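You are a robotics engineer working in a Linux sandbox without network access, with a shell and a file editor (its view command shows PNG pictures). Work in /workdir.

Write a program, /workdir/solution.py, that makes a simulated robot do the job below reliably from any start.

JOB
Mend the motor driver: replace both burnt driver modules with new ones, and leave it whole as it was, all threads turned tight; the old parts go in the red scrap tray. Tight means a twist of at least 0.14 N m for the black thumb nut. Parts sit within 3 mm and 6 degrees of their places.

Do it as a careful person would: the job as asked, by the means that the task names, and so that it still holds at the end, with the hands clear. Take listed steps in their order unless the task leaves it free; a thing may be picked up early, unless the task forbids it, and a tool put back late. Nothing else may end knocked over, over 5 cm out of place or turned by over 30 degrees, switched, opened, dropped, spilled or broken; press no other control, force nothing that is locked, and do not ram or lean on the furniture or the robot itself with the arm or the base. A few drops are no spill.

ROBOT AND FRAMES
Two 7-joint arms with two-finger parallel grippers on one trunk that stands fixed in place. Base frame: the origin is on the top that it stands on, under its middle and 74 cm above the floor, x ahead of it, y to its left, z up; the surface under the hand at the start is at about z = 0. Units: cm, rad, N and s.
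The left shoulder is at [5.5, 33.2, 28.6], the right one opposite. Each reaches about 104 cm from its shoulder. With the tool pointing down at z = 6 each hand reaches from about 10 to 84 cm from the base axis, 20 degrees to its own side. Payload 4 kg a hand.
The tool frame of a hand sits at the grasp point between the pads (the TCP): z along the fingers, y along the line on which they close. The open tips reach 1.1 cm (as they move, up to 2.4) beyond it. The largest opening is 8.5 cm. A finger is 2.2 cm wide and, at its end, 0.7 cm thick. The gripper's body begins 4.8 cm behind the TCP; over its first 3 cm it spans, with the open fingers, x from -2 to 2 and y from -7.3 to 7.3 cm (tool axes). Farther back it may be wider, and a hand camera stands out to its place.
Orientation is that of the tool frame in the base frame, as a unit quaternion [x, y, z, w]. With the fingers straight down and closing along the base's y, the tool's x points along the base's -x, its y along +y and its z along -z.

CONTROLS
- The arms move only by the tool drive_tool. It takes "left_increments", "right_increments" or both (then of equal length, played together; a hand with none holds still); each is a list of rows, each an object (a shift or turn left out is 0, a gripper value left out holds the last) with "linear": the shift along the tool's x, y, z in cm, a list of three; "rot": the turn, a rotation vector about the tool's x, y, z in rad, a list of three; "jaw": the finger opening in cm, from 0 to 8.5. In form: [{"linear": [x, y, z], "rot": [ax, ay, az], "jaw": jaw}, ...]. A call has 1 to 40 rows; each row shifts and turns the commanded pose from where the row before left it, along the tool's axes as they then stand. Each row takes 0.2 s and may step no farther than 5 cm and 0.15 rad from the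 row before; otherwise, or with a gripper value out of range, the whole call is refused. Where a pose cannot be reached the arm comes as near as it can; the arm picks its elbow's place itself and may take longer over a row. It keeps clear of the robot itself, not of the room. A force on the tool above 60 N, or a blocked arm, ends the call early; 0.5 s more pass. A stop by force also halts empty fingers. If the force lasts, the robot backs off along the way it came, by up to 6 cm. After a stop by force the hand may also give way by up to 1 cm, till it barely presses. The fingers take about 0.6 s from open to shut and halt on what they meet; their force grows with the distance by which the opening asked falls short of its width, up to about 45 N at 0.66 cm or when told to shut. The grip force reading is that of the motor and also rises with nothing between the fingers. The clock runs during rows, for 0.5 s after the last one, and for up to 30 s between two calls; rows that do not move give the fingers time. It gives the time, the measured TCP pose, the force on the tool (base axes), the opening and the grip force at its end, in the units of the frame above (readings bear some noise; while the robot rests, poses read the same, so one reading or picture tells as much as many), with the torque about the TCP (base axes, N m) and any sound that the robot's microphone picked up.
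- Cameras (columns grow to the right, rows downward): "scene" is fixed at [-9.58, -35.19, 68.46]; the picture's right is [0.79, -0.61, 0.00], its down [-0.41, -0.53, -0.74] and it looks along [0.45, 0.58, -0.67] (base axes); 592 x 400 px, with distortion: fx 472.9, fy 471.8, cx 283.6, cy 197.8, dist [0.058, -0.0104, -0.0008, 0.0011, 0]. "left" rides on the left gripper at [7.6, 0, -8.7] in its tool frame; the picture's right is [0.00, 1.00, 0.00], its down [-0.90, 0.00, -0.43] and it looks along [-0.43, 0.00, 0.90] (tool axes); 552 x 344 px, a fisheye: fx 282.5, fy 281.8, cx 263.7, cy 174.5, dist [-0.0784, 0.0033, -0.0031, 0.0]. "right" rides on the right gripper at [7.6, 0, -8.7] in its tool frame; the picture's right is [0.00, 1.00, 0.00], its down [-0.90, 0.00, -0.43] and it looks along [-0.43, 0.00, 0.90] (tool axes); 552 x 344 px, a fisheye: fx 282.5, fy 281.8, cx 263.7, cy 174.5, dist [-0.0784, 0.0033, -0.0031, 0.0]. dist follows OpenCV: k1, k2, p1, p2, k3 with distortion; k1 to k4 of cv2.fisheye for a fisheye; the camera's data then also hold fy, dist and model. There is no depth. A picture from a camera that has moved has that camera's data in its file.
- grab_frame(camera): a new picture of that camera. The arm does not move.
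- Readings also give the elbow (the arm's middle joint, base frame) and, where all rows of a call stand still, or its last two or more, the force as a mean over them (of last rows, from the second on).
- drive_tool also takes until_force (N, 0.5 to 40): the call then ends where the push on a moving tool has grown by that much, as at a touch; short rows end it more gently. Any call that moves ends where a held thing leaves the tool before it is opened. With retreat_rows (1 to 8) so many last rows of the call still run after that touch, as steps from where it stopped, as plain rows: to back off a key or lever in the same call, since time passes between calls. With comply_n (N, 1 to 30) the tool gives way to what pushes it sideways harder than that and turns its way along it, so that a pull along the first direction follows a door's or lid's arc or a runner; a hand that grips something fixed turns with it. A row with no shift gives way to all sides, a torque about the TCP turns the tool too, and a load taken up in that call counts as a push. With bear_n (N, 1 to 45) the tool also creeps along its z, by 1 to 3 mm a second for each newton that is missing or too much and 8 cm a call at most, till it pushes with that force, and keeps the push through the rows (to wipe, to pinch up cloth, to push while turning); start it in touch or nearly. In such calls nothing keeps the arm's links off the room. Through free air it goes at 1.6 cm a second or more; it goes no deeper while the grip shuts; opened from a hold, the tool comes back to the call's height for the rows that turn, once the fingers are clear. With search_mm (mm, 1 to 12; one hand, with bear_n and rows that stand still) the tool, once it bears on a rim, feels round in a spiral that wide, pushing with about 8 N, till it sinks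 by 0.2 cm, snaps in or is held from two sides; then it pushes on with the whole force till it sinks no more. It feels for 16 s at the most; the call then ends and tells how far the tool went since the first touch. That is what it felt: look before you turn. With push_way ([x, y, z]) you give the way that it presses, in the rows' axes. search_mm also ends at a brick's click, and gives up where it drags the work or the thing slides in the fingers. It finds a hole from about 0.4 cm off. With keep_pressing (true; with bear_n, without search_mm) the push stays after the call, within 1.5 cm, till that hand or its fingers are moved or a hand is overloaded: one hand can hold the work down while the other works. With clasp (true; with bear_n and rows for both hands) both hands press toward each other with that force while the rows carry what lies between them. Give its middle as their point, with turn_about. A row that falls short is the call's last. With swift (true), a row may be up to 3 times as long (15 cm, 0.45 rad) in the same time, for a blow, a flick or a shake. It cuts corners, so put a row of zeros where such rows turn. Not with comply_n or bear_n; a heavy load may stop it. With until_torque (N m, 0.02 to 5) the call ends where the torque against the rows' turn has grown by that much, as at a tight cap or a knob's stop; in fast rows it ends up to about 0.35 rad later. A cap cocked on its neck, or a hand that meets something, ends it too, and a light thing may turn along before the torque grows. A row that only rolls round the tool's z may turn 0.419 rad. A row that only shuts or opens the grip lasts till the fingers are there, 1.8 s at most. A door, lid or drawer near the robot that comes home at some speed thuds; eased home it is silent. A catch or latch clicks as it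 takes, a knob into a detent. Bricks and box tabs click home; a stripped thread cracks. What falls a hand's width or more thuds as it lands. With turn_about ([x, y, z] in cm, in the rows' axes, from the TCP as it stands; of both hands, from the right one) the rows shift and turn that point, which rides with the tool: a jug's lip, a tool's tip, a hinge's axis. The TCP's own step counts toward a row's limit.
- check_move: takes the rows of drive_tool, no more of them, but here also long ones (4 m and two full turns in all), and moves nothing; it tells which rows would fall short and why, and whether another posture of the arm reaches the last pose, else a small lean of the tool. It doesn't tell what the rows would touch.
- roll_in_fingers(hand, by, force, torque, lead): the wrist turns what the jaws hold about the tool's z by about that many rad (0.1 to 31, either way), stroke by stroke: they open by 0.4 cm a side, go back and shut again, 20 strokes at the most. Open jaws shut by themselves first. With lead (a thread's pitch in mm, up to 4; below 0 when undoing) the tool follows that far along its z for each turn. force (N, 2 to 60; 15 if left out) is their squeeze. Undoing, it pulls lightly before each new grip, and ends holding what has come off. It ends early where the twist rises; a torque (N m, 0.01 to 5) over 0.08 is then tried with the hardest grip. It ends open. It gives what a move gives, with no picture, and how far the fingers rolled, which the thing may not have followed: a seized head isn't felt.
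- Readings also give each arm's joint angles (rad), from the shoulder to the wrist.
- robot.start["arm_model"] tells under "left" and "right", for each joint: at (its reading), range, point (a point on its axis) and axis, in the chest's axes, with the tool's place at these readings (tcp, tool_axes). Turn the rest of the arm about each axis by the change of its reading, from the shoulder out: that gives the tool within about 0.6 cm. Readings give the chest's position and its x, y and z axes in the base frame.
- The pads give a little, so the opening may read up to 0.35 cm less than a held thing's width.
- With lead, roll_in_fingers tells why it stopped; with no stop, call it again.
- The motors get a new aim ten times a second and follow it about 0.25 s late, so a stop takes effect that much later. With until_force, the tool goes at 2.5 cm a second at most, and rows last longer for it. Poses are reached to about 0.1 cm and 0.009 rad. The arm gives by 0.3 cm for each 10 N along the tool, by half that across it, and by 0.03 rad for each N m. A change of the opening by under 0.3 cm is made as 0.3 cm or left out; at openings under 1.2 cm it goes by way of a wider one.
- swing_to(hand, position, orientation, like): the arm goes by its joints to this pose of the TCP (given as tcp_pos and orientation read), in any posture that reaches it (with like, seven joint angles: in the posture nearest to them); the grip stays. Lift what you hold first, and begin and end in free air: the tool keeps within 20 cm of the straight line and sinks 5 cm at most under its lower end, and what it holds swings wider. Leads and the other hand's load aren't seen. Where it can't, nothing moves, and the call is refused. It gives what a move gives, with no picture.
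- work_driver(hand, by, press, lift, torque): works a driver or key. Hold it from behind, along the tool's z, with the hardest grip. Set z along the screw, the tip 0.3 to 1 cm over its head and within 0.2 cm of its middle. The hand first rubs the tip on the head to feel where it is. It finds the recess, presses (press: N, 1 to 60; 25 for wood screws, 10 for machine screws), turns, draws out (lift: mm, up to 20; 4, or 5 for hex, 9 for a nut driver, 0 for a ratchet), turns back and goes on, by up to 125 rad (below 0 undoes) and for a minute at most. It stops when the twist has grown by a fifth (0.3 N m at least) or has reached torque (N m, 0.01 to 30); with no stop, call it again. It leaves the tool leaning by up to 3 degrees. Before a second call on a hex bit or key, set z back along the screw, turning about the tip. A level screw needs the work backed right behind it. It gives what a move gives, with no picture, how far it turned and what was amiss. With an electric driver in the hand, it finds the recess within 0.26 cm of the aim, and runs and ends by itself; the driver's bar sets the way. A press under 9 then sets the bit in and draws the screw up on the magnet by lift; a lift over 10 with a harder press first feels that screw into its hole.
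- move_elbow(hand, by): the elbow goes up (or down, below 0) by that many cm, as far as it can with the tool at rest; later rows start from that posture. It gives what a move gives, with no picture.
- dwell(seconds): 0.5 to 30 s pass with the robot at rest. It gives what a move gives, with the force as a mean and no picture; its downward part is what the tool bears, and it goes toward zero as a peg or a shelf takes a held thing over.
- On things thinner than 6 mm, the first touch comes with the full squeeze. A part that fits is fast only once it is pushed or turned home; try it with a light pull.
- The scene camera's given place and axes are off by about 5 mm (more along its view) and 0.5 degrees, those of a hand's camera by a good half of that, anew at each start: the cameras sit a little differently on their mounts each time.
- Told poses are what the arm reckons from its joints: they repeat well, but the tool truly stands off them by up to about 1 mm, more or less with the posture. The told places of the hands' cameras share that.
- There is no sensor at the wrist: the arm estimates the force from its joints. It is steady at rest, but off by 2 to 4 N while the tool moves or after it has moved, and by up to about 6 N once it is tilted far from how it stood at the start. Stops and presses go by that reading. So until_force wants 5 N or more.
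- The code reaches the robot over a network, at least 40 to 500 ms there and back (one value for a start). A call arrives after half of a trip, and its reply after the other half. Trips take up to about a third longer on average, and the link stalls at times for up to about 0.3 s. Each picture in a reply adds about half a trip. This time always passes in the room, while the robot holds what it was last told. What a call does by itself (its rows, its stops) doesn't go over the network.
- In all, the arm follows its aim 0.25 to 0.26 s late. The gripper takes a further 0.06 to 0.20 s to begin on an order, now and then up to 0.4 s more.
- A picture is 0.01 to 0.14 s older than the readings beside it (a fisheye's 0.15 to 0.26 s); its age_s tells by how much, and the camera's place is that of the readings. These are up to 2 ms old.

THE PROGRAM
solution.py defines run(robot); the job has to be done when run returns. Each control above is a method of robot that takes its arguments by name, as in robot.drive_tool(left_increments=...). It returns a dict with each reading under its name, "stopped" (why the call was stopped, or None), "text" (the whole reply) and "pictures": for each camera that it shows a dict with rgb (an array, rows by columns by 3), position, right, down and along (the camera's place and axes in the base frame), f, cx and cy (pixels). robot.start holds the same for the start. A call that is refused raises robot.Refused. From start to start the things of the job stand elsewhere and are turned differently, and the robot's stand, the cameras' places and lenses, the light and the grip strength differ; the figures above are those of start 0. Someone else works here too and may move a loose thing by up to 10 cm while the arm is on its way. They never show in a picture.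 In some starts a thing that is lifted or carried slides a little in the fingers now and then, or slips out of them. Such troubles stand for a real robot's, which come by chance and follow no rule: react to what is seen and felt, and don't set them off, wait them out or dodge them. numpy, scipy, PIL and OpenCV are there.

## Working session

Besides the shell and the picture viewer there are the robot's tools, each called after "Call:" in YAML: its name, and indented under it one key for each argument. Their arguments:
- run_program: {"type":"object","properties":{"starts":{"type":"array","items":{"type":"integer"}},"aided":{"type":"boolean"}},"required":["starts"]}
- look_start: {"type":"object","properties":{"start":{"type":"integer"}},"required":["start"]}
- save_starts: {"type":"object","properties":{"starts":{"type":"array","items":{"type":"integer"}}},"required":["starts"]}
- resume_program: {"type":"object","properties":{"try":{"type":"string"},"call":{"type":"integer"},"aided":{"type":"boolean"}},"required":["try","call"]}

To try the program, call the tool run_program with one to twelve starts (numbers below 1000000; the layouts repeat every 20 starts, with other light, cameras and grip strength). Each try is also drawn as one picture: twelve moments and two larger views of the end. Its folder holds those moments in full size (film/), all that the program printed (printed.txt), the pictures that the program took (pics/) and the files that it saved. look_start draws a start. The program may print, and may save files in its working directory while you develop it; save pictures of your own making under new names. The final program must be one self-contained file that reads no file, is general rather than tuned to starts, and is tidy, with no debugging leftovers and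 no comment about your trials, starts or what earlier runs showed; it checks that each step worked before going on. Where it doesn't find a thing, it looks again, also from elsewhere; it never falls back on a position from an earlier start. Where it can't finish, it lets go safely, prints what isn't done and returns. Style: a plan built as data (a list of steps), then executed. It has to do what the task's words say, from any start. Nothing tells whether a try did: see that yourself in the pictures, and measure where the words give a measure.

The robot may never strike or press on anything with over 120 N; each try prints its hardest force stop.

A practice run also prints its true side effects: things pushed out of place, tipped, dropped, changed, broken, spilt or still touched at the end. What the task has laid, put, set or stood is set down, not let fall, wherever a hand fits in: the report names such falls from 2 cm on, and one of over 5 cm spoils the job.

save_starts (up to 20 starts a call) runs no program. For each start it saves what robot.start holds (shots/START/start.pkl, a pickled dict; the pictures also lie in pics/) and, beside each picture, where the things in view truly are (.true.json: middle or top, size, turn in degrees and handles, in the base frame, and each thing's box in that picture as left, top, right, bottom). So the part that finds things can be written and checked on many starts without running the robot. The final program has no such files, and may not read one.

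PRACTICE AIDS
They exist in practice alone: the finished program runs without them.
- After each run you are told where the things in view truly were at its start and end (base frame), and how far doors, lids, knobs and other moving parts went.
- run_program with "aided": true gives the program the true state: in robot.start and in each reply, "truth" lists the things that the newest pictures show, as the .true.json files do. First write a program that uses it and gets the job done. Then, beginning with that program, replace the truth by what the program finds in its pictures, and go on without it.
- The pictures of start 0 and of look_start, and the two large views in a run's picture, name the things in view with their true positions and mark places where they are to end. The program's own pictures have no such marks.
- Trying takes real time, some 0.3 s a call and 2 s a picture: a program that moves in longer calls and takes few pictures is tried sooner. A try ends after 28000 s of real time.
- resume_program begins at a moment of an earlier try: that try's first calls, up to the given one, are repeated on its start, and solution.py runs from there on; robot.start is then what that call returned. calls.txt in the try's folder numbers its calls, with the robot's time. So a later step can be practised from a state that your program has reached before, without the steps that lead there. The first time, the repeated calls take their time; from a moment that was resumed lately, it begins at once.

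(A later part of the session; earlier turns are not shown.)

```bash
cd /workdir && cat tmp/src_v031/d_solids.py tmp/src_v031/f_arm.py
```

```text
# ---------------------------------------------------------------- small parts, by drawing and comparing

# A part is drawn in three looks: its own colour, pale and dark. Black faces are dark unless they face the light above.
BODY, PALE, DARK, VAGUE, BLACK = (255, 0, 0), (0, 255, 0), (0, 0, 255), (110, 0, 0), None


class Prism:
    """A convex upright solid: an outline between two heights, and how its top and the rest look."""

    def __init__(self, outline, low, high, top, rest):
        n = len(outline)
        self.corners = np.array([[x, y, z] for z in (low, high) for x, y in outline])
        self.faces = [list(range(n, 2 * n)), list(range(n - 1, -1, -1))]
        self.faces += [[i, (i + 1) % n, (i + 1) % n + n, i + n] for i in range(n)]
        self.looks = [top] + [rest] * (n + 1)
        a, b, c = (self.corners[[face[k] for face in self.faces]] for k in range(3))
        self.anchors, self.normals, self.levels = a, np.array([unit(n) for n in np.cross(b - a, c - b)]), (low, high)


def box(half_x, half_y, low, high, top, rest, y=0.0):
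    return Prism([(-half_x, y - half_y), (half_x, y - half_y), (half_x, y + half_y), (-half_x, y + half_y)],
                 low, high, top, rest)


def drum(radius, low, high):
    return Prism([radius * spoke[:2] for spoke in spokes(24)], low, high, BLACK, BLACK)


class Window:
    """The part of a view around some points, to compare with drawings of a solid."""
    FINE = 4

    def __init__(self, view, points, radius, looks):
        around = np.reshape(points, (-1, 1, 3)) + radius * np.vstack([view.camera.axes.T[:2], -view.camera.axes.T[:2]])
        pixels = view.project(around).reshape(-1, 2)
        size = np.array(view.rgb.shape[1::-1])
        self.view = view
        self.low = np.clip(pixels.min(axis=0), 0, size - 8).astype(int)
        high = np.clip(pixels.max(axis=0), self.low + 8, size).astype(int)
        self.seen = looks(view.rgb)[self.low[1]:high[1], self.low[0]:high[0]]

    def draw(self, solid, poses):
        height, width = self.seen.shape[:2]
        canvas = np.zeros((height * self.FINE, width * self.FINE, 3), np.uint8)
        for pose in poses:
            eye = pose.inverse()(self.view.camera.place)
            for prism in sorted(solid, key=lambda p: -abs(np.clip(eye[2], *p.levels) - eye[2])):
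                pixels = (self.view.project(pose(prism.corners)) - self.low + 0.5) * self.FINE - 0.5
                facing = ((eye - prism.anchors) * prism.normals).sum(axis=1) > 0
                for k in np.flatnonzero(facing):
                    upward = ramp(prism.normals[k] @ pose.axes[2], 0, 1)
                    look = prism.looks[k] or (255, 255 * (upward > 0.9) * 1.0, 255 * (upward < 0.4) * 1.0)
                    cv2.fillConvexPoly(canvas, np.int32(pixels[prism.faces[k]] * 16), look, shift=4)
        return cv2.GaussianBlur(cv2.resize(canvas, (width, height), interpolation=cv2.INTER_AREA) / 255, (0, 0), 0.8)

    def misses(self, solid, poses):
        """The drawing must cover what surely has the part's colour, and have each look only where that may be."""
        drawn = self.draw(solid, poses)
        wrong = drawn * (1 - self.seen[..., 1:]) * [1, 0.7, 0.7]
        wrong[..., 0] -= (1 - drawn[..., 0]) * self.seen[..., 0]
        return wrong.ravel()


def mismatch(windows, solid, poses):
    """How badly the drawings fit: 0 is exact, 1 is no better than drawing nothing."""
    wrong = sum((window.misses(solid, poses) ** 2).sum() for window in windows)
    return wrong / (sum((window.seen[..., :2].mean(axis=2) ** 2).sum() for window in windows) + 1)


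def fit_solid(windows, solid, pose, free, seats=(Pose([0, 0, 0]),), behind=(), rounds=8):
    """Move a pose, with a solid at each of its seats, till the drawings match the windows.

    `behind` holds the poses of like solids that stay where they are."""
    def scene(pose):
        return [*behind, *(pose @ seat for seat in seats)]

    def misses(numbers):
        return np.concatenate([window.misses(solid, scene(pose.nudged(numbers @ free))) for window in windows])

    lever = 1 + max(np.linalg.norm(seat.place[:2]) for seat in seats)
    probes = np.diag([0.05 if way[:3].any() else 0.05 / lever for way in free])
    for _ in range(rounds):
        slopes = np.array([misses(probe) - misses(-probe) for probe in probes]) / 2
        step = np.linalg.solve(slopes @ slopes.T + 0.01 * np.eye(len(free)), -slopes @ misses(0 * probes[0]))
        pose = pose.nudged(np.clip(step, -4, 4) @ probes @ free)
        if np.abs(step).max() < 0.1:
            break
    return pose, mismatch(windows, solid, scene(pose))


def module_looks(rgb):
    """How surely and how possibly red, how pale blue and how dark each pixel is."""
    r, g, b = cv2.split(rgb)
    red = ramp((r - np.maximum(g, b)) / (r + 40), 0.05, 0.3) * ramp(r, 50, 90) * (1 - ramp((g - b) / (r + 40), 0.15, 0.3))
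    pale = ramp(cv2.GaussianBlur(g, (0, 0), 1), 70, 100) * ramp((b - r) / (b + 1), 0.1, 0.22)
    red = np.minimum(cv2.morphologyEx(red, cv2.MORPH_CLOSE, disc(5)), 1 - pale)
    return np.dstack([red, red, pale, 1 - ramp(rgb.max(axis=2), 80, 120)])


def grey_ground(rgb):
    """The large stretches of plain light grey."""
    level = rgb.mean(axis=2)
    grey = (np.ptp(rgb, axis=2) < 0.2 * level) & (level > 70)
    _, labels, stats, _ = cv2.connectedComponentsWithStats(np.uint8(grey))
    return grey & (stats[labels, cv2.CC_STAT_AREA] > 2000)


def black_looks(rgb):
    """A black part may shine, but it lacks the colour of the ground around it; on grey ground it is darker."""
    ground = cv2.medianBlur(rgb.astype(np.uint8), 101) + np.float32(1)
    hue = ground - ground.mean(axis=2, keepdims=True)
    rgb, colour = cv2.GaussianBlur(rgb, (0, 0), 0.8), (hue ** 2).sum(axis=2) + 1
    brightness, coloured = rgb.sum(axis=2) / ground.sum(axis=2), ramp(np.sqrt(colour) / ground.sum(axis=2), 0.05, 0.07)
    hueless = (1 - ramp((rgb * hue).sum(axis=2) / colour, 0.3, 0.6)) * (1 - ramp(brightness, 1.3, 1.5)) * ~grey_ground(rgb)
    dark, dim = 1 - ramp(brightness, 0.15, 0.35), 1 - ramp(brightness, 0.6, 0.85)
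    possibly = (coloured * hueless + (1 - coloured) * dim) * (1 - module_looks(rgb)[..., 0])
    possibly = cv2.morphologyEx(np.float32(possibly), cv2.MORPH_OPEN, disc(9))
    dark = np.maximum(dark, coloured)
    return np.dstack([np.minimum(possibly, dark), possibly, np.maximum(ramp(brightness, 0.08, 0.22), coloured), dark])


# A way to hold a part: the line on which the fingers close, its width there, the middle and half length
# of the strip that they touch, how far their tips may pass that middle, and the side that must be up, if any.
Hold = namedtuple('Hold', 'axis width middle half depth up', defaults=[0 * Z])


class Kind:
    """A kind of small part: its shape, how it looks, how it can lie, how it is held, and how aslant it can be picked."""

    def __init__(self, name, solid, looks, rests, fitting_holds, other_holds=(), lean=0):
        self.name, self.solid, self.looks, self.rests, self.lean = name, solid, looks, rests, lean
        self.fitting_holds, self.holds = fitting_holds, [*other_holds, *fitting_holds]
        self.corners = np.vstack([prism.corners for prism in solid])
        self.radius = np.linalg.norm(self.corners, axis=1).max()

    def lowest(self, pose):
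        return pose(self.corners)[:, 2].min()

    def spots(self, view):
        """Where things of this colour and size show, if they lie on the bench."""
        mask = cv2.morphologyEx(np.uint8(self.looks(view.rgb)[..., :2].mean(axis=2) > 0.45), cv2.MORPH_OPEN, disc(3))
        return [pose.place for pose, length, width, area in view.patches(mask, 1.6) if length < 5.5 and width > 0.7 and area > 1]

    def fit(self, views, guess, free, behind=()):
        windows = [Window(view, guess.place, self.radius + 0.35, self.looks) for view in views]
        return fit_solid(windows, self.solid, guess, free, behind=behind)

    def fit_resting(self, views, place, floors, again=True):
        """Find which way the part lies on one of these levels: try each of its ways of resting at each heading."""
        def gap(pose):
            return min((floor - self.lowest(pose) for floor in floors), key=abs)

        windows, fits = [Window(view, place, self.radius + 0.6, self.looks) for view in views], []
        for rest in self.rests:
            lift = gap(Pose(place, rest))
            starts = [Pose(place + Z * lift * (abs(lift) < 0.6), about(Z, yaw) @ rest) for yaw in range(0, 360, 20)]
            starts.sort(key=lambda pose: mismatch(windows, self.solid, [pose]))
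            fits += [fit_solid(windows, self.solid, pose, SLIDE_AND_RISE) for pose in starts[:4]]
        pose, wrong = min(fits, key=lambda fit: fit[1] + 0.02 * (fit[0].tilt > 10) + 0.2 * ramp(abs(gap(fit[0])), 0.1, 0.5))
        if again and 0.13 < wrong < 0.7:
            return self.fit_resting(views, pose.place, floors, False)
        return pose.raised(gap(pose)) if abs(gap(pose)) < 0.25 else pose, wrong


def module_solid(plug, pad, pad_sides):
    """A module's origin is the middle of its board; its label points along -y."""
    return [box(0.95, 0.3, -1.08, -0.08, plug, plug), box(1.05, 1.4, -0.08, 0.08, BODY, BODY),
            box(0.63, 0.63, 0.08, 0.55, pad, pad_sides, y=0.2)]


MODULE_RESTS = [about(X, a) for a in (0, 42, -42, 180)] + [about(Y, a) for a in (84, -84)]
BY_ENDS, BY_SIDES = Hold(Y, 2.8, 0 * Z, 0.9 * X, 0.85), Hold(X, 2.1, 0 * Z, 0.9 * Y, 1.0)
BY_PAD = [Hold(axis, 1.26, np.array([0, 0.2, 0.35]), 0.6 * along, 0.2, Z) for axis, along in ((X, Y), (Y, X))]
BY_HEAD = [Hold(spoke, 1.9, 0.3 * Z, 0.3 * Z, 1.0) for spoke in spokes(8)[:4]]
BY_NECK = [Hold(spoke, 1.0, -0.4 * Z, 0.3 * Z, 0.15, -Z) for spoke in spokes(8)[:4]]
NEW = Kind('new module', module_solid(DARK, PALE, VAGUE), module_looks, MODULE_RESTS, [BY_ENDS], [BY_SIDES, *BY_PAD], 42)
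BURNT = Kind('burnt module', module_solid(BODY, BODY, BODY), black_looks, MODULE_RESTS, [BY_ENDS, BY_SIDES])
NUT = Kind('nut', [drum(0.5, -0.7, 0), drum(0.93, 0, 0.62)], black_looks, [about(X, a) for a in (0, 90, 180)],
           BY_HEAD, BY_NECK, 18)


def meeting(eyes, spots):
    """Where two lines of sight come closest, and how close."""
    ways = np.array(spots) - eyes
    reaches = np.linalg.lstsq((ways * [[1], [-1]]).T, eyes[1] - eyes[0], rcond=None)[0]
    first, second = eyes + ways * reaches[:, None]
    return (first + second) / 2, np.linalg.norm(first - second)


# ---------------------------------------------------------------- arms

TIP = 2.3          # how far the nearly shut fingertips reach beyond the TCP
FINGER_HALF, FINGER_THICK = 1.1, 0.7
COLUMNS = [(0, 0), (5.5, 33.2), (5.5, -33.2)]   # where the robot stands on the bench


class Chain:
    """An arm's joints, to choose postures that keep the elbow near the robot."""

    def __init__(self, start, hand):
        model = start['arm_model'][hand]
        chest = Pose(start['chest position'], np.array(start['chest axes']).T)
        self.side = 1 if hand == 'left' else -1
        self.at, self.range, self.points = np.array(model['at']), np.array(model['range']), chest(model['point'])
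        self.axes = np.array([unit(chest.axes @ axis) for axis in model['axis']])
        self.tool = chest @ Pose(model['tcp'], np.array(model['tool_axes']).T)

    def forward(self, joints):
        """The tool's pose, and a point and the axis of each joint."""
        frame, points, axes = Pose([0, 0, 0]), [], []
        for point, axis, turned in zip(self.points, self.axes, turn(self.axes * (joints - self.at)[:, None])):
            points.append(frame(point))
            axes.append(frame.axes @ axis)
            frame = frame @ Pose(point - turned @ point, turned)
        return frame @ self.tool, np.array(points), np.array(axes)

    def swivel(self, joints):
        """How far the elbow leans outward from straight above the line from shoulder to wrist."""
        points = self.forward(joints)[1]
        line, elbow = unit(points[5] - points[1]), points[3] - points[1]
        up = unit(Z - line * line[2])
        return np.arctan2(self.side * elbow @ np.cross(up, line), elbow @ up)

    def solve(self, joints, goal, swivel=None):
        joints = np.array(joints, float)
        for _ in range(60):
            tool, points, axes = self.forward(joints)
            slopes = np.vstack([np.cross(axes, tool.place - points).T / 40, axes.T])
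            error = np.r_[(goal.place - tool.place) / 40, Rotation.from_matrix(goal.axes @ tool.axes.T).as_rotvec()]
            if swivel is not None:
                now = self.swivel(joints)
                row = [(self.swivel(joints + 1e-4 * way) - now) / 1e-4 for way in np.eye(7)[:4]]
                slopes, error = np.vstack([slopes, row + [0, 0, 0]]), np.r_[error, swivel - now]
            if np.abs(error).max() < 1e-3:
                return joints
            step = slopes.T @ np.linalg.solve(slopes @ slopes.T + 1e-4 * np.eye(len(error)), error)
            joints += step * min(1, 0.3 / np.abs(step).max())
        return None

    def posture(self, goal, swivel):
        """Joint angles for a tool pose with the elbow up, or None."""
        wrist = goal([0, 0, -31]) - self.points[1]
        lean = -np.sign(swivel) * 0.6
        joints = np.array([lean - self.side * np.arctan2(wrist[1], wrist[0]), 0.5, lean, 1.9, 0, 0.8, 0])
        joints[6] = self.side * swing_twist(self.forward(joints)[0].axes, goal.axes)[1]
        joints = self.solve(joints, goal, np.radians(swivel))
        if joints is None:
            return None
        joints[6] = wrap(joints[6], 2 * np.pi)
        return joints if ((joints > self.range[:, 0] + 0.03) & (joints < self.range[:, 1] - 0.03)).all() else None

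    def route(self, start, end):
        """Postures between two others, so close together that the tool keeps to a straight line."""
        first, last = self.forward(start)[0], self.forward(end)[0]
        for count in range(1 + int(abs(end[6] - start[6]) / 2.4), 9):
            way = [start]
            for part in np.arange(1, count) / count:
                joints = start + (end - start) * part
                axes = self.forward(joints)[0].axes
                pointing = unit(first.axes[:, 2] * (1 - part) + last.axes[:, 2] * part)
                goal = Pose(first.place * (1 - part) + last.place * part, turn(np.cross(axes[:, 2], pointing)) @ axes)
                solved = self.solve(joints, goal)
                way.append(joints if solved is None else solved)
            way.append(end)
            places = [self.forward(joints)[0].place for joints in way]
            bulges = [self.forward((a + b) / 2)[0].place - (p + q) / 2
                      for a, b, p, q in zip(way, way[1:], places, places[1:])]
            if np.linalg.norm(bulges, axis=1).max() < 0.7:
                break
        return way[1:-1]


def roll_rows(radians):
    count = 1 + int(abs(radians) / 0.41)
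    return [{'rot': [0, 0, radians / count]}] * count


class Arm:
    """One arm with its gripper and camera. `aim` is the pose last commanded, `tool` the one measured."""

    def __init__(self, robot, hand):
        self.robot, self.hand = robot, hand
        self.chain = Chain(robot.start, hand)
        self.mount = np.zeros(6)
        self.reply = robot.start
        self.aim = self.tool
        self.holds = None      # width of what is held
        self.parted = None     # where it last parted from a thing against the plan

    def reading(self, name):
        return np.array(self.reply[f'{self.hand}_{name}'], float)

    @property
    def tool(self):
        return Pose(self.reading('tcp_pos'), Rotation.from_quat(self.reading('orientation')).as_matrix())

    @property
    def width(self):
        return float(self.reading('grip_width'))

    def note(self, reply):
        """Take in a reply; the fingers go on shutting if what they held is gone."""
        self.reply = reply
        if self.holds and self.width < self.holds - 0.5:
            self.holds, self.aim, self.parted = None, self.tool, self.tool.place
            raise Trouble('it slipped out of the fingers')

    def look(self):
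        time.sleep(0.3)
        return View(self.robot.grab_frame(camera=self.hand)['pictures'][self.hand], self.mount)

    def drive(self, rows, **options):
        """Play rows; gives the reason if they were stopped."""
        for first in range(0, len(rows), 40):
            self.note(self.robot.drive_tool(**{f'{self.hand}_increments': rows[first:first + 40]}, **options))
            if self.reply['stopped']:
                break
        for row in rows:
            self.aim = self.aim @ Pose(row.get('linear', [0, 0, 0]), turn(row.get('rot', [0, 0, 0])))
        if self.reply['stopped'] or 'bear_n' in options:
            self.aim = self.tool
        return self.reply['stopped']

    def glide(self, goal, step=3.0, **options):
        """Go to a pose in a straight line; gives the reason if it was stopped."""
        tilt, twist = swing_twist(self.aim.axes, goal.axes)
        shift = goal.place - self.aim.place
        count = int(np.ceil(max(1, np.linalg.norm(shift) / step, (np.linalg.norm(tilt) + abs(twist)) / 0.14)))
        frames = [turn(tilt * k / count) @ self.aim.axes @ turn(Z * twist * k / count) for k in range(count + 1)]
        return self.drive([{'linear': (shift @ a / count).tolist(), 'rot': Rotation.from_matrix(a.T @ b).as_rotvec().tolist()}
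                           for a, b in zip(frames, frames[1:])], **options)

    def shift(self, by, step=3.0, **options):
        return self.glide(Pose(self.aim.place + by, self.aim.axes), step, **options)

    def rise(self, z, step=3.0):
        if self.aim.place[2] < z:
            self.shift(Z * (z - self.aim.place[2]), step)

    def jaw(self, opening):
        self.holds = None
        self.drive([{'jaw': float(opening)}])

    def grip(self, width):
        self.jaw(max(0, width - 1))
        if abs(self.width - width) > 0.35:
            self.jaw(width + 1)
            raise Trouble('the grip missed')
        self.holds = width

    def roll(self, **options):
        self.reply = self.robot.roll_in_fingers(hand=self.hand, **options)
        self.aim = self.tool
        return self.reply['stopped'] or ''

    def strain(self, goal, swivel=-20):
        """How far the wrist is rolled from its middle at a pose; infinite where it is out of reach."""
        joints = self.chain.posture(goal, swivel)
        if joints is None or min(apart(goal([7.6, 0, -8.7]), column) for column in COLUMNS) < 11:
            return np.inf
        return abs(joints[6])

    def travel(self, goal, swivel=-20, wrist=None):
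        """Go through free air to a pose, with the elbow at that swivel. `wrist` sets the last joint instead of the roll."""
        postures = (self.chain.posture(goal, swivel + change) for change in (0, -12, 12, -24, 24))
        end = next((joints for joints in postures if joints is not None), None)
        if end is None:
            raise Trouble(f'the {self.hand} hand cannot reach {np.round(goal.place)}')
        if wrist is not None:
            goal = goal @ Pose([0, 0, 0], turn(Z * self.chain.side * (wrist - end[6])))
            end[6] = wrist
        stops = [(self.chain.forward(joints)[0], joints) for joints in self.chain.route(self.reading('joint angles'), end)]
        for pose, joints in stops + [(goal, end)]:
            try:
                self.note(self.robot.swing_to(hand=self.hand, position=pose.place.tolist(), like=joints.tolist(),
                                              orientation=Rotation.from_matrix(pose.axes).as_quat().tolist()))
                self.aim = self.tool if self.reply['stopped'] else pose
            except self.robot.Refused:
                print('swing refused', pose.place, joints, __import__('sys').exc_info()[1])  #dev
                self.glide(pose)
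        if np.linalg.norm(self.tool.place - goal.place) > 1 or np.abs(self.tool.axes - goal.axes).max() > 0.1:
            self.aim = self.tool
            raise Trouble(f'the {self.hand} hand was stopped on its way to {np.round(goal.place)}')

    def views(self, stations):
        """Look from one station after the other, leaving out those that the empty hand does not get to."""
        for station in stations:
            try:
                self.travel(station)
            except Trouble:
                continue
            yield self.look()
```

```bash
cd /workdir && sed -n 1,400p tmp/src_v031/g_job.py
```

```text
# ---------------------------------------------------------------- the job

# Places are in the frame of the chassis: its middle at table height, y along its studs.
CRUISE, CARRY = 11.6, 13.0         # TCP heights at which the fingers, and what they hold, clear everything
BOARD_TOP, MAT_TOP = 1.0, 1.2
STUD_Y, STUD_TOP = 7.8, 8.3
NUT_STARTED, NUT_DOWN = 8.7, 8.2   # heights of a nut's middle on the first thread, and on the guard
SOCKETS = (4.5, 1.5, -1.5, -4.5)
SEATED, PAD_TOP = 3.08, 3.66       # heights of a seated module's origin and top
HOLDERS = [(-7.5, -15.7), (-7.5, -21.7)]
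PILE = (9.3, 2.0)
NUT_SPOTS = {-1: (7.0, 15.0), 1: (3.0, 15.0)}
TURNING_SPOT = (-9.3, -7.0)
LOOKOUTS = [(-8, -19), (-8, -4), (-10, -32), (2, -16), (-14, -14), (2, 0), (0, 14), (-10, 12)]
FEELING = [0 * X] + [radius * spoke for radius in (0.14, 0.28) for spoke in spokes(6)]


def seat(y):
    return Pose([0, y, SEATED], about(Z, -90))


class Job:
    def __init__(self, robot):
        self.robot = robot
        self.left, self.right = Arm(robot, 'left'), Arm(robot, 'right')
        self.site = None       # pose of the chassis, which has some play in its nest
        self.board = None      # the same frame, fixed to the board that carries the nest
        self.tray = None
        self.scrap = 0 * X     # where the last burnt module was put
        self.plates = {}       # where each plate was last seen or put
        self.nuts = {}         # the same for each nut that has been laid aside
        self.burnt = []        # sockets of the burnt modules
        self.sound = []        # sockets that hold a sound module
        self.pulled = []       # sockets whose burnt module is out
        self.others = []       # places of dark parts that are not the one looked for
        self.hint = None       # where the part in work was last seen or held

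    def over(self, x, y, z=CRUISE, yaw=180):
        return self.site @ Pose([x, y, z], down(yaw))

    def stud(self, end):
        return self.site([0, end * STUD_Y, NUT_STARTED])

    # ------------------------------------------------------------ handling

    def take(self, arm, grip, opening, width):
        """Come down the last bit to a grip and shut the fingers on that width."""
        arm.jaw(opening)
        arm.glide(grip @ Pose([0, 0, -2.2]))
        arm.glide(grip, 0.45, until_force=12)
        if (grip.place - arm.tool.place) @ grip.axes[:, 2] > 0.35:
            raise Trouble('the fingers met something')
        arm.grip(width)

    def set_down(self, arm, pose, opening):
        """Lower what is held till it stands, at about this pose of the tool, and let go."""
        arm.glide(pose.raised(1.3))
        arm.shift(-Z * 3.5, 0.2, until_force=7)
        arm.jaw(opening)

    def let_go(self):
        """Put down what is held, and take both hands up and apart."""
        for arm in (self.left, self.right):
            arm.drive([{}])
            arm.aim = arm.tool
            if arm.holds:
                arm.shift(-Z * arm.tool.place[2], 0.3, until_force=7)
                arm.parted = arm.tool.place
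            if arm.holds or (arm.width > 1 and arm.reading('grip_force') > 10):
                arm.jaw(min(8.5, arm.width + 1))
            if arm.parted is not None:
                self.hint, arm.parted = arm.parted, None
            arm.rise(CARRY)
        if self.site is not None:
            self.park_right()

    def blocks(self):
        """What stands on the bench: the middle of each top, and its half sizes."""
        blocks = [(self.board @ Pose([0, 2, BOARD_TOP]), (12, 28)), (self.board @ Pose([0, 20, MAT_TOP]), (10, 9))]
        blocks += [(self.board @ Pose([x, y, 1.7]), (0.7, 1.3)) for x, y in HOLDERS] + [(self.site.at(2.0), (5.6, 10))]
        blocks += [(self.tray.at(2.9), (4.7, 5.7))] if self.tray else []
        return blocks + [(pose, (Plate.HALF_X, Plate.HALF_Y)) for pose in self.plates.values()]

    def floors(self, place):
        """The levels on which a part can lie at a place."""
        levels = [0]
        for top, half in sorted(self.blocks(), key=lambda block: block[0].place[2]):
            outside = (np.abs(top.inverse()(place)[:2]) - half).max()
            if outside < 1:
                levels = (levels if outside > -1 else []) + [top.place[2]]
        return levels

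    def room(self, grip, opening):
        """How far the open fingers at a grip stay from the bench and from what stands on it."""
        outline = [(opening / 2, TIP), (opening / 2 + FINGER_THICK, TIP), (opening / 2 + 2, TIP - 4)]
        points = grip([[x, side * y, z] for x in np.linspace(-1, 1, 5) * FINGER_HALF for y, z in outline for side in (-1, 1)])
        clear = points[:, 2]
        for top, half in self.blocks():
            local = top.inverse()(points)
            clear = np.minimum(clear, np.maximum(local[:, 2], (np.abs(local[:, :2]) - half).max(axis=1)))
        return clear.min()

    # ------------------------------------------------------------ loose small parts

    def is_loose(self, kind, place):
        """Tells a loose part from what belongs where it is."""
        x, y, z = self.site.inverse()(place)
        fixtures = [self.site([0, y, 0]) for y in SOCKETS if y in self.sound or y not in self.pulled] * int(z < 5)
        if kind is not NEW:
            fixtures += [self.board([*holder, 0]) for holder in HOLDERS] + [self.stud(-1), self.stud(1)] + self.others
        in_tray = self.tray and (np.abs(self.tray.inverse()(place)[:2]) < (4.7, 5.7)).all()
        return (-25 < x < 13 and -41 < y < 28 and -1 < z < 10 and not in_tray
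                and all(apart(place, fixture) > 1.2 for fixture in fixtures))

    def loose_views(self, kind, stations):
        """Views in which the tray and the fitted modules, which are as red as a new module, are blacked out."""
        for view in self.left.views(stations):
            if kind is NEW:
                view.hide(self.tray(box(4.75, 5.75, 1, 2.9, BODY, BODY).corners))
                for each in self.seats():
                    view.hide((self.site @ each)(1.1 * NEW.corners))
            yield view

    def match(self, kind, views, near):
        """The pose of the part that two views show near a place, or None."""
        spots = [[spot for spot in kind.spots(view) if apart(spot, near) < 10] for view in views]
        meetings = [meeting(np.array([view.camera.place for view in views]), pair) for pair in product(*spots)]
        places = [place for group in ([place for place, gap in meetings if gap < 0.8], spots[0] + spots[1])
                  for place in sorted(group, key=lambda place: apart(place, near))
                  if apart(place, near) < 5 and self.is_loose(kind, place)]
        for place in places[:3]:
            pose, wrong = kind.fit_resting(views, place, self.floors(place))
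            print(kind.name, place, pose.place, pose.yaw, pose.tilt, kind.lowest(pose), wrong)  #dev
            if wrong < 0.4 and self.is_loose(kind, pose.place):
                return pose
        return None

    def off_the_shelf(self, station):
        """The station, drawn back from the low shelf that hangs beyond the mat."""
        x, y, _ = self.board.inverse()(station.place)
        return Pose(station.place - Y * max(0, y - 23) * (x > 1), station.axes)

    def measure(self, kind, near):
        """Look at a place from two or three sides; gives the pose of the part that lies there, or None."""
        side, views = np.sign(near[1] - self.site.place[1]), []
        stations = [Pose(near, down(180 - 65 * way)).at(CRUISE) @ Pose(X * 7 * abs(way)) for way in (0, side, -side)]
        for view in self.loose_views(kind, map(self.off_the_shelf, stations)):
            for other in views:
                pose = self.match(kind, [other, view], near)
                if pose is not None:
                    return pose
            views.append(view)
        return None

    def find(self, kind, *hints):
        """The pose of a loose part: it is looked for at the hinted places, then ever farther over the bench."""
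        def places():
            known = [hint for hint in hints if hint is not None]
            yield from known
            start = (known + [self.site([*LOOKOUTS[0], 0]) + 6 * Y])[0]
            stations = sorted((self.over(x, y, 18) for x, y in LOOKOUTS), key=lambda station: apart(station.place, start))
            for view in self.loose_views(kind, stations):
                spots = [spot for spot in kind.spots(view) if self.is_loose(kind, spot)]
                yield from sorted(spots, key=lambda spot: apart(spot, start))

        self.left.jaw(8.5)
        tried = []
        for place in places():
            if all(apart(place, other) > 2 for other in tried) and self.left.strain(Pose(place, down(180)).at(CRUISE)) < 3:
                tried.append(place)
                pose = self.measure(kind, place)
                if pose is not None:
                    self.hint = pose.place
                    return pose
        raise Trouble(f'the {kind.name} was not found')

    def ways_to_hold(self, part, holds):
        """Each hold that closes on a level line, with the upright tool's axes for it."""
        lines = [(hold, part.axes @ hold.axis) for hold in holds if (part.axes @ hold.up)[2] >= 0.65 * hold.up.any()]
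        return [(hold, down(heading(line) + side)) for hold, line in lines for side in (90, -90) if abs(line[2]) < 0.2]

    def plan_grip(self, kind, part, hold, upright, leans=(0, 0)):
        """The best grip with the tool at the first lean, if the part is to be set down at the second; and its worth."""
        axes = upright @ about(Y, leans[0])
        touched = part(hold.middle + np.linspace(-1, 1, 11)[:, None] * hold.half)
        later = axes @ about(Y, -leans[1]) @ -Z
        floor = (part(kind.corners) @ later).min()

        def worth(grip):
            x, _, z = grip.inverse()(touched).T
            cover = ramp(FINGER_HALF - np.abs(x), -0.1, 0.2) * ramp(TIP - z, 0, 0.85)
            tips = grip([[-FINGER_HALF, 0, TIP], [FINGER_HALF, 0, TIP]])
            clear = min(self.room(grip, hold.width + 0.8), (tips @ later).min() - floor)
            return cover.mean() - 10 * max(0, 0.15 - clear) - 0.1 * abs(x.mean())

        grip = max((Pose(part(hold.middle), axes) @ Pose([x, 0, hold.depth - less - TIP])
                    for x in np.linspace(-0.6, 0.6, 9) for less in np.arange(0, 1.2, 0.05)), key=worth)
        return grip, worth(grip) - 0.02 * self.left.strain(grip @ Pose([0, 0, -4.5])) ** 2

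    def pick(self, kind, part, hold, grip):
        """Pick a part up, looking once more on the way; gives its pose in the tool."""
        arm, held, near = self.left, grip.inverse() @ part, grip @ Pose([0, 0, -4.5])
        arm.travel(near.at(max(CRUISE, near.place[2])))
        arm.jaw(hold.width + 0.8)
        arm.glide(near)
        seen, wrong = kind.fit([arm.look()], part, SLIDE)
        print('again', seen.place, seen.yaw, wrong)  #dev
        if wrong > 0.9 or apart(seen.place, part.place) > 0.6:
            raise Trouble(f'the {kind.name} is no longer where it was')
        self.take(arm, seen @ held.inverse() if wrong < 0.3 else grip, hold.width + 0.8, hold.width)
        return held

    def rearrange(self, kind, part):
        """Carry a part to a free spot, turning it toward upright by leaning the hand away from the chassis."""
        arm, spot, up = self.left, self.board([*TURNING_SPOT, BOARD_TOP]), part.axes[:, 2]
        plans = []
        for hold, upright in self.ways_to_hold(part, kind.holds):
            tilt = np.degrees(np.arctan2(up @ upright[:, 0], up[2]))
            ready = apart(part.place, spot) < 2 and upright[:, 0] @ self.board.axes[:, 1] < -0.95 and not -150 < tilt < 50
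            if ready:
                lean = min(kind.lean, 0.4 * abs(tilt))
                leans, yaw = (-lean, min(60, abs(tilt) - lean)), 270
            elif abs(tilt) < 50:
                leans, yaw = (0, tilt), 270 if tilt > 0 else 90
            else:
                leans, yaw = (0, 0), 90 if tilt > 0 else 270
            grip, worth = self.plan_grip(kind, part, hold, upright, leans)
            plans.append((worth * (1.5 if hold is BY_SIDES else 1) + ready, hold, grip, down(yaw) @ about(Y, leans[1])))
            print('  option', hold.width, tilt, leans, (grip.inverse() @ part).place, worth)  #dev
        _, hold, grip, axes = max(plans, key=lambda plan: plan[0])
        held = self.pick(kind, part, hold, grip)
        end = Pose([0, 0, 0], self.board.axes @ axes)
        end = Pose(spot - flat(end(held.place)) - Z * kind.lowest(end @ held), end.axes)
        height = 9 if self.site.inverse()(part.place)[0] < -7 else CARRY
        arm.rise(height)
        arm.travel(end.at(height))
        self.set_down(arm, end, hold.width + 1.2)
        self.hint = spot
        arm.glide(arm.aim @ Pose([0, 0, -3.5]))
        arm.rise(CRUISE)

    def fetch(self, kind, *hints):
        """Find a part and pick it up, upright and held as it is fitted; gives its pose in the tool."""
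        for _ in range(7):
            part = self.find(kind, *hints)
            if part.tilt < 10:
                (grip, worth), hold = max(((self.plan_grip(kind, part, hold, upright), hold)
                                           for hold, upright in self.ways_to_hold(part, kind.fitting_holds)),
                                          key=lambda plan: plan[0][1])
                print('  grip', (grip.inverse() @ part).place, worth)  #dev
                if worth > 0.35:
                    return self.pick(kind, part, hold, grip)
            self.rearrange(kind, part)
            hints = [self.hint]
        raise Trouble(f'the {kind.name} could not be stood upright')

    # ------------------------------------------------------------ getting ready

    def find_driver(self):
        views = [View(picture) for picture in self.robot.start['pictures'].values()]
        for y in (15, 0, -15, 30):
            pose, score = max((GUARD.spot(view, GUARD.top) for view in views), key=lambda spot: spot[1])
            if score > 0.75:
                self.site = pose.at(0)
                return
            self.left.travel(Pose([28, y, 22], about(Y, -20) @ down(180)))
            views = [self.left.look()]
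        raise Trouble('no yellow fan guard is in sight')

    def park_right(self):
        self.right.rise(CRUISE)
        self.right.travel(Pose([30, -50, 19], down(0)), 20, wrist=0)

    def clear_the_way(self):
        x, y, _ = self.site.place
        here = self.right.tool.place
        self.right.travel(Pose([min(here[0], x), here[1], 21], down(0)), -5, wrist=0)
        self.park_right()
        here = self.left.tool.place
        self.left.travel(Pose([min(here[0], x), min(here[1], y + 12), 21], down(180)))

    def calibrate(self):
        """Look at the guard from four sides, to place it and to learn how the camera sits on the hand."""
        views, poses = [], []
        for x, y, z, yaw in ((0, 0, 16, 270), (0, 0, 16, 180), (0, 0, 16, 90), (-1, -16, 20, 180)):
            self.left.travel(self.over(x, y, z, yaw))
            views.append(self.left.look())
            guess, score = GUARD.spot(views[-1], GUARD.top)
            if score < 0.6:
                raise Trouble('the fan guard is out of sight')
            poses.append(GUARD.fit(views[-1], guess, SLIDE_AND_RISE, 0.75)[0])
            self.site = guess.at(0)
        mount, guard, share = fit_mount(views, poses)
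        print('mount', mount, guard.place, guard.yaw, share)  #dev
        if share < 0.65:
            raise Trouble('the views of the fan guard do not agree')
        self.left.mount, self.site, self.board = mount, guard.at(0), guard.at(0)
        self.plates = {plate.name: guard.at(plate.top) for plate in (GUARD, FAN, SINK)}

    # ------------------------------------------------------------ nuts

    def follow_guard(self, view):
        """Place the closed chassis anew by the guard that lies on it."""
        guard, share = GUARD.fit(view, self.site.at(GUARD.top), SLIDE, 0.25)
        print('guard', guard.place, guard.yaw, share)  #dev
        if share > 0.6:
            self.site = guard.at(0)

    def wind(self, wrist):
        """Roll the open hand round a nut to this wrist angle: near the wrist's stops the elbow swings wide."""
        self.left.jaw(2.7)
        self.left.drive(roll_rows(wrist - self.left.reading('joint angles')[6]))

    def screw(self, strokes):
        """Turn a nut on, stroke by stroke; tells whether the twist rose."""
        for _ in range(strokes):
            self.wind(-1.1)
            if 'twist' in self.left.roll(by=2.1, force=30, lead=0.8, torque=0.22):
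                return True
        return False

    def spin(self, pairs, way):
        """Turn a free-running nut by pairs of 2 rad strokes, following its thread."""
        self.wind(0.6 if way < 0 else -1.1)
        stroke = [{'jaw': 1.0}, *roll_rows(2 * way), {'jaw': 2.7}, *roll_rows(-2 * way), {'linear': [0, 0, 0.025 * way]}]
        for _ in range(pairs):
            self.left.drive(2 * stroke)

    def feel_stud(self, end):
        """Touch a stud from above with the shut fingers; gives how far the nut on it stands over the guard, or None."""
        arm = self.left
        arm.rise(CARRY)
        arm.travel(self.over(0, end * STUD_Y, CARRY, 90), -10)
        self.follow_guard(arm.look())
        arm.jaw(0)
        arm.glide(self.over(0, end * STUD_Y, STUD_TOP + TIP + 0.2, 90), 0.15, until_force=6)
        high = arm.tool.place[2] - TIP - 0.8 - NUT_DOWN
        print('nut top', high)  #dev
        arm.rise(CARRY)
        return high if high > -0.25 else None

    def unscrew(self, end, high):
        """Undo a nut; ends holding it, and gives its pose in the tool."""
        arm = self.left
        self.take(arm, self.over(0, end * STUD_Y, 10.15, 90), 3.0, 1.95)
        if high < 0.15:
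            self.spin(8, -1)
        if not any('come off' in arm.roll(by=-15, force=30, lead=-1.0) for _ in range(5)):
            raise Trouble('the nut does not come off')
        self.hint = self.stud(end)
        arm.grip(1.9)
        return Pose([0, 0, arm.tool.place[2] - NUT_STARTED - 0.05])

    def take_off_nut(self, end):
        """Bring a nut to its spot on the mat, from its stud or from wherever it has got to."""
        arm, spot = self.left, self.board([*NUT_SPOTS[end], MAT_TOP + 0.7])
        self.others = [place for other, place in self.nuts.items() if other != end]
        high = self.feel_stud(end)
        held = self.fetch(NUT, self.hint, spot) if high is None else self.unscrew(end, high)
        arm.rise(CARRY)
        arm.look()  #dev
        arm.travel(self.over(*NUT_SPOTS[end], CARRY))
        self.set_down(arm, Pose(spot, arm.aim.axes) @ Pose(-held.place), 3.0)
        arm.rise(CRUISE)
        self.nuts[end] = self.find(NUT, spot).place

    def start_nut(self, end):
        """Set a nut on its stud: there it sinks lower than where it stands on the stud's end."""
        arm = self.left
        self.others = [place for other, place in self.nuts.items() if other != end]
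        held = self.fetch(NUT, self.hint, self.nuts[end])
        del self.nuts[end]
        arm.rise(CARRY)
        arm.travel(self.over(0, end * STUD_Y, CARRY))
        self.follow_guard(arm.look())
        on_end = NUT_STARTED + 0.33 + held.place[2]
        for offset in [0 * X, 0.45 * Y] + FEELING:
            above = self.over(*(end * STUD_Y * Y + offset)[:2], 0) @ Pose(-flat(held.place))
            arm.glide(above.at(on_end + 1.0), 1.0)
            arm.shift(-Z * 1.6, 0.15, until_force=6)
            print('nut down', offset, arm.tool.place[2] - held.place[2])  #dev
            if arm.tool.place[2] < on_end - 0.19:
                arm.jaw(2.7)
                arm.glide(above.at(NUT_STARTED + 1.75))
                return
            on_end = max(on_end, arm.tool.place[2])
            arm.shift(Z * 0.6)
        arm.rise(CARRY)
        arm.travel(Pose(self.board([*NUT_SPOTS[end], CARRY]), arm.aim.axes))
        raise Trouble('the nut does not go onto its stud')

    def holds_fast(self):
        """Turn on with the hardest grip till a twist of about twice the one needed is felt, or slips the fingers."""
        arm, twists, narrowest = self.left, [], np.inf
        arm.jaw(0)
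        for _ in range(16):
            narrowest = min(narrowest, arm.width)
            arm.drive([{'rot': [0, 0, 0.08]}, {}])
```

```bash
cd /workdir && sed -n 400,740p tmp/src_v031/g_job.py
```

```text
            arm.drive([{'rot': [0, 0, 0.08]}, {}])
            twists.append(arm.reading('ft_torque')[2])
            print('  twist', twists[-1], arm.width)  #dev
            if sum(twists[-5:]) / 5 > 0.27 or arm.width > narrowest + 0.1:
                return True
        return False

    def tighten(self, end):
        arm = self.left
        for _ in range(5):
            if self.screw(6):
                self.wind(-0.5)
                arm.glide(Pose(self.site([0, end * STUD_Y, 10.1]), arm.aim.axes))
                if self.holds_fast():
                    arm.jaw(3.0)
                    return
        raise Trouble('the nut does not get tight')

    def put_on_nut(self, end):
        if end not in self.nuts:
            self.take_off_nut(end)
        self.start_nut(end)
        if not self.screw(2):
            self.spin(7, 1)
        self.tighten(end)
        high = self.feel_stud(end)
        if high is None or high > 0.22:
            raise Trouble('the nut is not down on the guard')

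    # ------------------------------------------------------------ plates

    def above_plate(self, pose):
        hovers = [pose.at(max(CRUISE, pose.place[2] + 4)) @ Pose([0, 0, 0], down(yaw)) for yaw in (90, 270)]
        return hovers[0] if self.left.strain(hovers[0]) < 2.6 else hovers[1]

    def find_plate(self, plate):
        """The pose of a plate: it is looked for where it should be, then all over the bench."""
        def best_spot(view):
            return max((plate.spot(view, z) for z in (BOARD_TOP + plate.thickness, 5, 8)), key=lambda spot: spot[1])[0]

        def guesses():
            yield self.plates[plate.name]
            for view in self.left.views(self.over(x, y, 20) for x, y in [(-3, 0), *LOOKOUTS]):
                guess = best_spot(view)
                if apart(guess.place, self.site.place) < 28:
                    yield guess

        self.left.jaw(8.5)
        for guess in guesses():
            self.left.travel(self.above_plate(Pose(guess.place, about(Z, guess.yaw))))
            view = self.left.look()
            for start, free in ((guess, SLIDE_AND_RISE), (None, SLIDE_AND_RISE), (None, ANY_WAY)):
                pose, share = plate.fit(view, start or best_spot(view), free, 0.75)
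                print(plate.name, pose.place, pose.yaw, pose.tilt, share)  #dev
                if share > 0.85:
                    level = min((plate.top, plate.piled), key=lambda z: abs(z - pose.place[2]))
                    self.plates[plate.name] = pose.at(level) if abs(level - pose.place[2]) < 0.2 else pose
                    return self.plates[plate.name]
        raise Trouble(f'the {plate.name} was not found')

    def lift_plate(self, plate, pose):
        """Lift a plate by its sides till it clears the studs; gives its pose in the tool."""
        arm = self.left
        grip = pose @ Pose(Z * (TIP + 0.1 - plate.thickness), down(90 if arm.aim.axes[:, 0] @ pose.axes[:, 1] < 0 else 270))
        self.take(arm, grip, 5.6, 4.4)
        arm.rise(STUD_TOP + 1.7 + TIP + 0.1, 1.0)
        return grip.inverse() @ pose

    def carry_plate(self, plate, held, goal):
        """Carry a plate over its goal; gives its pose in the tool as it is then seen."""
        arm = self.left
        arm.glide((goal @ held.inverse()).at(arm.aim.place[2]), 2.0)
        view = arm.look()
        for free in (SLIDE_AND_RISE, ANY_WAY):
            pose, share = plate.fit(view, arm.tool @ held, free, 0.75)
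            print('in hand', held.place, (arm.tool.inverse() @ pose).place, pose.yaw, pose.tilt, share)  #dev
            if share > 0.7:
                return arm.tool.inverse() @ pose
        return held

    def take_off_plate(self, plate):
        arm, goal = self.left, self.board @ Pose([*PILE, plate.piled])
        pose = self.find_plate(plate)
        if apart(pose.place, goal.place) > 1 or pose.tilt > 5:
            held = self.carry_plate(plate, self.lift_plate(plate, pose), goal)
            self.plates[plate.name] = goal
            self.set_down(arm, goal @ held.inverse(), 5.6)
            arm.rise(CRUISE)
            if apart(self.find_plate(plate).place, goal.place) > 1:
                raise Trouble(f'the {plate.name} does not lie where it was put')

    def sits_on_studs(self, plate, pose):
        return apart(pose.place, self.site.place) < 0.4 and abs(pose.place[2] - plate.top) < 0.25 and pose.tilt < 3

    def put_on_plate(self, plate):
        arm = self.left
        pose = self.find_plate(plate)
        if not self.sits_on_studs(plate, pose):
            held = self.carry_plate(plate, self.lift_plate(plate, pose), self.site)
            for offset in FEELING:
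                goal = self.site @ Pose(offset[[1, 0, 2]] + Z * plate.top) @ held.inverse()
                above = goal.raised(STUD_TOP + 0.8 + plate.thickness - plate.top)
                arm.rise(above.place[2], 1.0)
                arm.glide(above, 0.5)
                arm.glide(goal.raised(-0.15), 0.3, until_force=8)
                print('plate down', offset, arm.tool.place[2] - goal.place[2])  #dev
                if arm.tool.place[2] < goal.place[2] + 0.4:
                    break
            else:
                arm.rise(above.place[2] + 1, 1.0)
                arm.glide((pose @ held.inverse()).at(arm.aim.place[2]), 2.0)
                raise Trouble(f'the {plate.name} does not go onto the studs')
            arm.jaw(5.6)
            self.plates[plate.name] = self.site.at(plate.top)
            arm.rise(CRUISE)
            pose = self.find_plate(plate)
            if not self.sits_on_studs(plate, pose):
                raise Trouble(f'the {plate.name} does not sit flat on the studs')
        self.site = Pose(flat(pose.place), about(Z, pose.yaw))

    # ------------------------------------------------------------ modules

    def seats(self):
        return [seat(y) for y in self.sound]

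    def measure_chassis(self):
        """Place the open chassis anew by the sound modules in it."""
        for x, yaw in ((-2, 180), (-4, 180), (0, 150), (0, 210)):
            self.left.travel(self.over(x, 0, CRUISE + 0.5, yaw))
            view = self.left.look()
            windows = [Window(view, self.site(each.place), 1.7, module_looks) for each in self.seats()]
            site, wrong = fit_solid(windows, NEW.solid, self.site, SLIDE, self.seats())
            print('site', site.place, site.yaw, wrong)  #dev
            if wrong < 0.35:
                self.site = site
                return view
        raise Trouble('the modules in the chassis could not be measured')

    def find_burnt(self):
        """A sound module carries a pale blue pad."""
        self.left.jaw(5.6)
        for x in (-2, -4, 0):
            self.left.travel(self.over(x, 0, CRUISE + 0.5))
            view = self.left.look()
            pads = np.array([[(0.2 + dx, y + dy, PAD_TOP) for dx in (-0.4, 0.4) for dy in (-0.4, 0.4)] for y in SOCKETS])
            blue = view.sample(view.rgb, view.project(self.site(pads)))[..., 2].mean(axis=1)
            print('pads', blue)  #dev
            self.burnt = [y for y, level in zip(SOCKETS, blue) if level < 0.5 * blue.max()]
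            self.sound = [y for y in SOCKETS if y not in self.burnt]
            if len(self.burnt) == 2:
                return
        raise Trouble('two burnt modules do not show')

    def find_tray(self, arm):
        """Place the scrap tray; gives the view that showed it."""
        last = [self.site.inverse()(self.tray.place)[:2] - (3, 0)] if self.tray else []
        for x, y in last + [(1, -17), (1, -26), (-6, -17), (4, -8), (-8, -28)]:
            arm.travel(self.over(x, y, 16), -20 if arm is self.left else -5)
            view = arm.look()
            for pose, length, width, _ in view.patches(module_looks(view.rgb)[..., 0] > 0.5, 2.9):
                if 10 < length < 14.5 and 8 < width < 12:
                    print('tray', pose.place, pose.yaw, length, width)  #dev
                    self.tray = pose.at(0)
                    return view
        raise Trouble('the scrap tray was not found')

    def pull(self, y):
        """One hand holds the chassis down by the next module inward while the other pulls; gives the puller."""
        side = int(np.sign(y))
        puller, holder = (self.left, self.right) if side > 0 else (self.right, self.left)
        self.measure_chassis()
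        yaw = {self.left: 270, self.right: 90}
        hold = about(Y, 8) @ about(X, 37 * side) @ down(yaw[holder])
        hold = self.site @ Pose([0.2, y - 3.3 * side, PAD_TOP], hold) @ Pose([-FINGER_HALF, 0, -TIP - 0.05])
        grip = self.site @ Pose([0, y, 2.45], about(X, -12 * side) @ down(yaw[puller])) @ Pose([0, 0, -TIP])
        self.left.travel(self.over(0, 12, 14, 270))
        self.right.travel(self.over(0, -22, 16, 90), -5)
        holder.jaw(0)
        holder.travel(hold.raised(7), -5)
        holder.shift(-Z * 6.6)
        holder.drive([{}] * 3, bear_n=30, push_way=(-hold.axes[2]).tolist(), keep_pressing=True)
        puller.travel(Pose(grip.place + [0, 2 * side, 7], grip.axes), -10)
        self.take(puller, grip, 3.8, 2.8)
        puller.shift(Z * 2.0, 0.15)
        puller.look()  #dev
        self.pulled.append(y)
        puller.shift(np.array([0, side, 6.5]))
        puller.shift(np.array([0, 6.0 * side, 0]))
        holder.shift(Z * 8)
        holder.aim = holder.tool
        if holder is self.right:
            self.park_right()
        else:
            holder.travel(self.over(0, 12, 14, 270))
        return puller

    def count_scrap(self):
        """How many modules lie in the tray, by the dark area in it."""
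        view = self.find_tray(self.left)
        inside = np.dstack([*np.meshgrid(np.arange(-3.9, 4, 0.1), np.arange(-4.9, 5, 0.1)), np.full((99, 79), 2.5)])
        r, g, _ = cv2.split(view.sample(view.rgb, view.project(self.tray(inside))))
        area = (r - g < 0.35 * np.median(r - g)).sum() * 0.01
        print('scrap', area)  #dev
        return round(area / 5.2)

    def scrap_burnt(self, index):
        y = self.burnt[index]
        if y not in self.pulled:
            arm = self.pull(y)
        elif self.count_scrap() > index:
            return
        else:
            arm, self.others = self.left, list(self.nuts.values())
            part = self.find(BURNT, self.hint)
            (grip, _), hold = max(((self.plan_grip(BURNT, part, hold, upright), hold)
                                   for hold, upright in self.ways_to_hold(part, BURNT.holds)), key=lambda plan: plan[0][1])
            self.pick(BURNT, part, hold, grip)
            arm.rise(CARRY)
        self.find_tray(arm)
        place = self.scrap = max(self.tray([[0, 2, CRUISE], [0, -2, CRUISE]]), key=lambda place: apart(place, self.scrap))
        tool = min((Pose(place, self.tray.axes @ down(yaw)) for yaw in (90, 270)), key=arm.strain)
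        arm.travel(tool)
        self.hint = place
        self.set_down(arm, tool.at(4.2), 3.6)
        arm.rise(CRUISE)
        if arm is self.right:
            self.park_right()
        if self.count_scrap() <= index:
            raise Trouble('the burnt module is not in the tray')

    def stands_in_socket(self, y):
        """Tells whether a new module stands in a socket, home or not."""
        pose, wrong = NEW.fit([self.measure_chassis()], (self.site @ seat(y)).raised(0.3), SLIDE_AND_RISE,
                              [self.site @ each for each in self.seats()])
        off = (self.site @ seat(y)).inverse() @ pose
        print('in socket', off.place, off.yaw, wrong)  #dev
        return wrong < 0.35 and apart(off.place, 0 * X) < 0.5 and -0.5 < off.place[2] < 1.4 and abs(off.yaw) < 8

    def insert(self, y):
        """Fetch a new module and stand it in a socket."""
        arm = self.left
        held = self.fetch(NEW, self.hint)
        home = self.site @ seat(y) @ held.inverse()
        arm.rise(CARRY)
        arm.travel(home.at(CARRY), -10)
        arm.glide(home.raised(2.2))
        arm.look()  #dev
        arm.glide(home.raised(1.0), 0.25, until_force=6)
        arm.drive([{}] * 2, bear_n=15, search_mm=3)
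        print('depth', arm.tool.place - home.place)  #dev
        arm.jaw(3.8)
        arm.shift(Z * 7)
        arm.aim = arm.tool
        self.hint = home(held.place)

    def press_home(self, y):
        """Press on a module's pad with the shut fingers; tells whether it sank to its seat."""
        arm = self.left
        arm.jaw(0)
        for x, force in ((-0.1, 40), (-0.4, 45), (0.2, 45)):
            press = self.over(x, y, PAD_TOP + TIP + 1.3, 90)
            arm.travel(press.at(CRUISE), -10)
            arm.glide(press)
            arm.drive([{}] * 8, bear_n=force)
            high = arm.tool.place[2] - PAD_TOP - TIP
            print('pressed', self.site.inverse()(arm.tool.place), high, arm.reply.get('heard'))  #dev
            arm.shift(Z * 7)
            arm.aim = arm.tool
            if high < 0.11:
                break
        arm.jaw(5.6)
        return high < 0.11

    def fit_new(self, index):
        y = self.burnt[index]
        if not (self.stands_in_socket(y) and self.press_home(y)):
            self.insert(y)
            if not (self.stands_in_socket(y) and self.press_home(y)):
                raise Trouble('the new module is not home in its socket')
        self.sound.append(y)
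        self.measure_chassis()

    def withdraw(self):
        self.left.travel(self.over(-2, 6, 18))
        self.left.look()  #dev


PLAN = [
    ('find the driver', Job.find_driver),
    ('clear the way', Job.clear_the_way),
    ('measure the driver', Job.calibrate),
    ('take off the right nut', Job.take_off_nut, -1),
    ('take off the left nut', Job.take_off_nut, 1),
    ('take off the fan guard', Job.take_off_plate, GUARD),
    ('take off the fan block', Job.take_off_plate, FAN),
    ('take off the heat sink', Job.take_off_plate, SINK),
    ('find the burnt modules', Job.find_burnt),
    ('scrap the first burnt module', Job.scrap_burnt, 0),
    ('fit the first new module', Job.fit_new, 0),
    ('scrap the second burnt module', Job.scrap_burnt, 1),
    ('fit the second new module', Job.fit_new, 1),
    ('put on the heat sink', Job.put_on_plate, SINK),
    ('put on the fan block', Job.put_on_plate, FAN),
    ('put on the fan guard', Job.put_on_plate, GUARD),
    ('screw on the left nut', Job.put_on_nut, 1),
    ('screw on the right nut', Job.put_on_nut, -1),
    ('withdraw', Job.withdraw),
]
TRIES = 4


def perform(job, name, action, *arguments):
    """Do one step, beginning it anew after a mishap; tells whether it got done."""
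    job.hint = None
    for _ in range(TRIES):
        try:
            action(job, *arguments)
            return True
        except (Trouble, job.robot.Refused) as trouble:
            print(f'Trouble with "{name}": {trouble}')
        try:
            job.let_go()
        except (Trouble, job.robot.Refused) as trouble:
            print(f'Trouble with letting go: {trouble}')
    return False


def run(robot):
    job = Job(robot)
    for number, step in enumerate(PLAN):
        if not perform(job, *step):
            print('Not done: ' + '; '.join(name for name, *_ in PLAN[number:]))
            return
    print('The driver is mended.')
```

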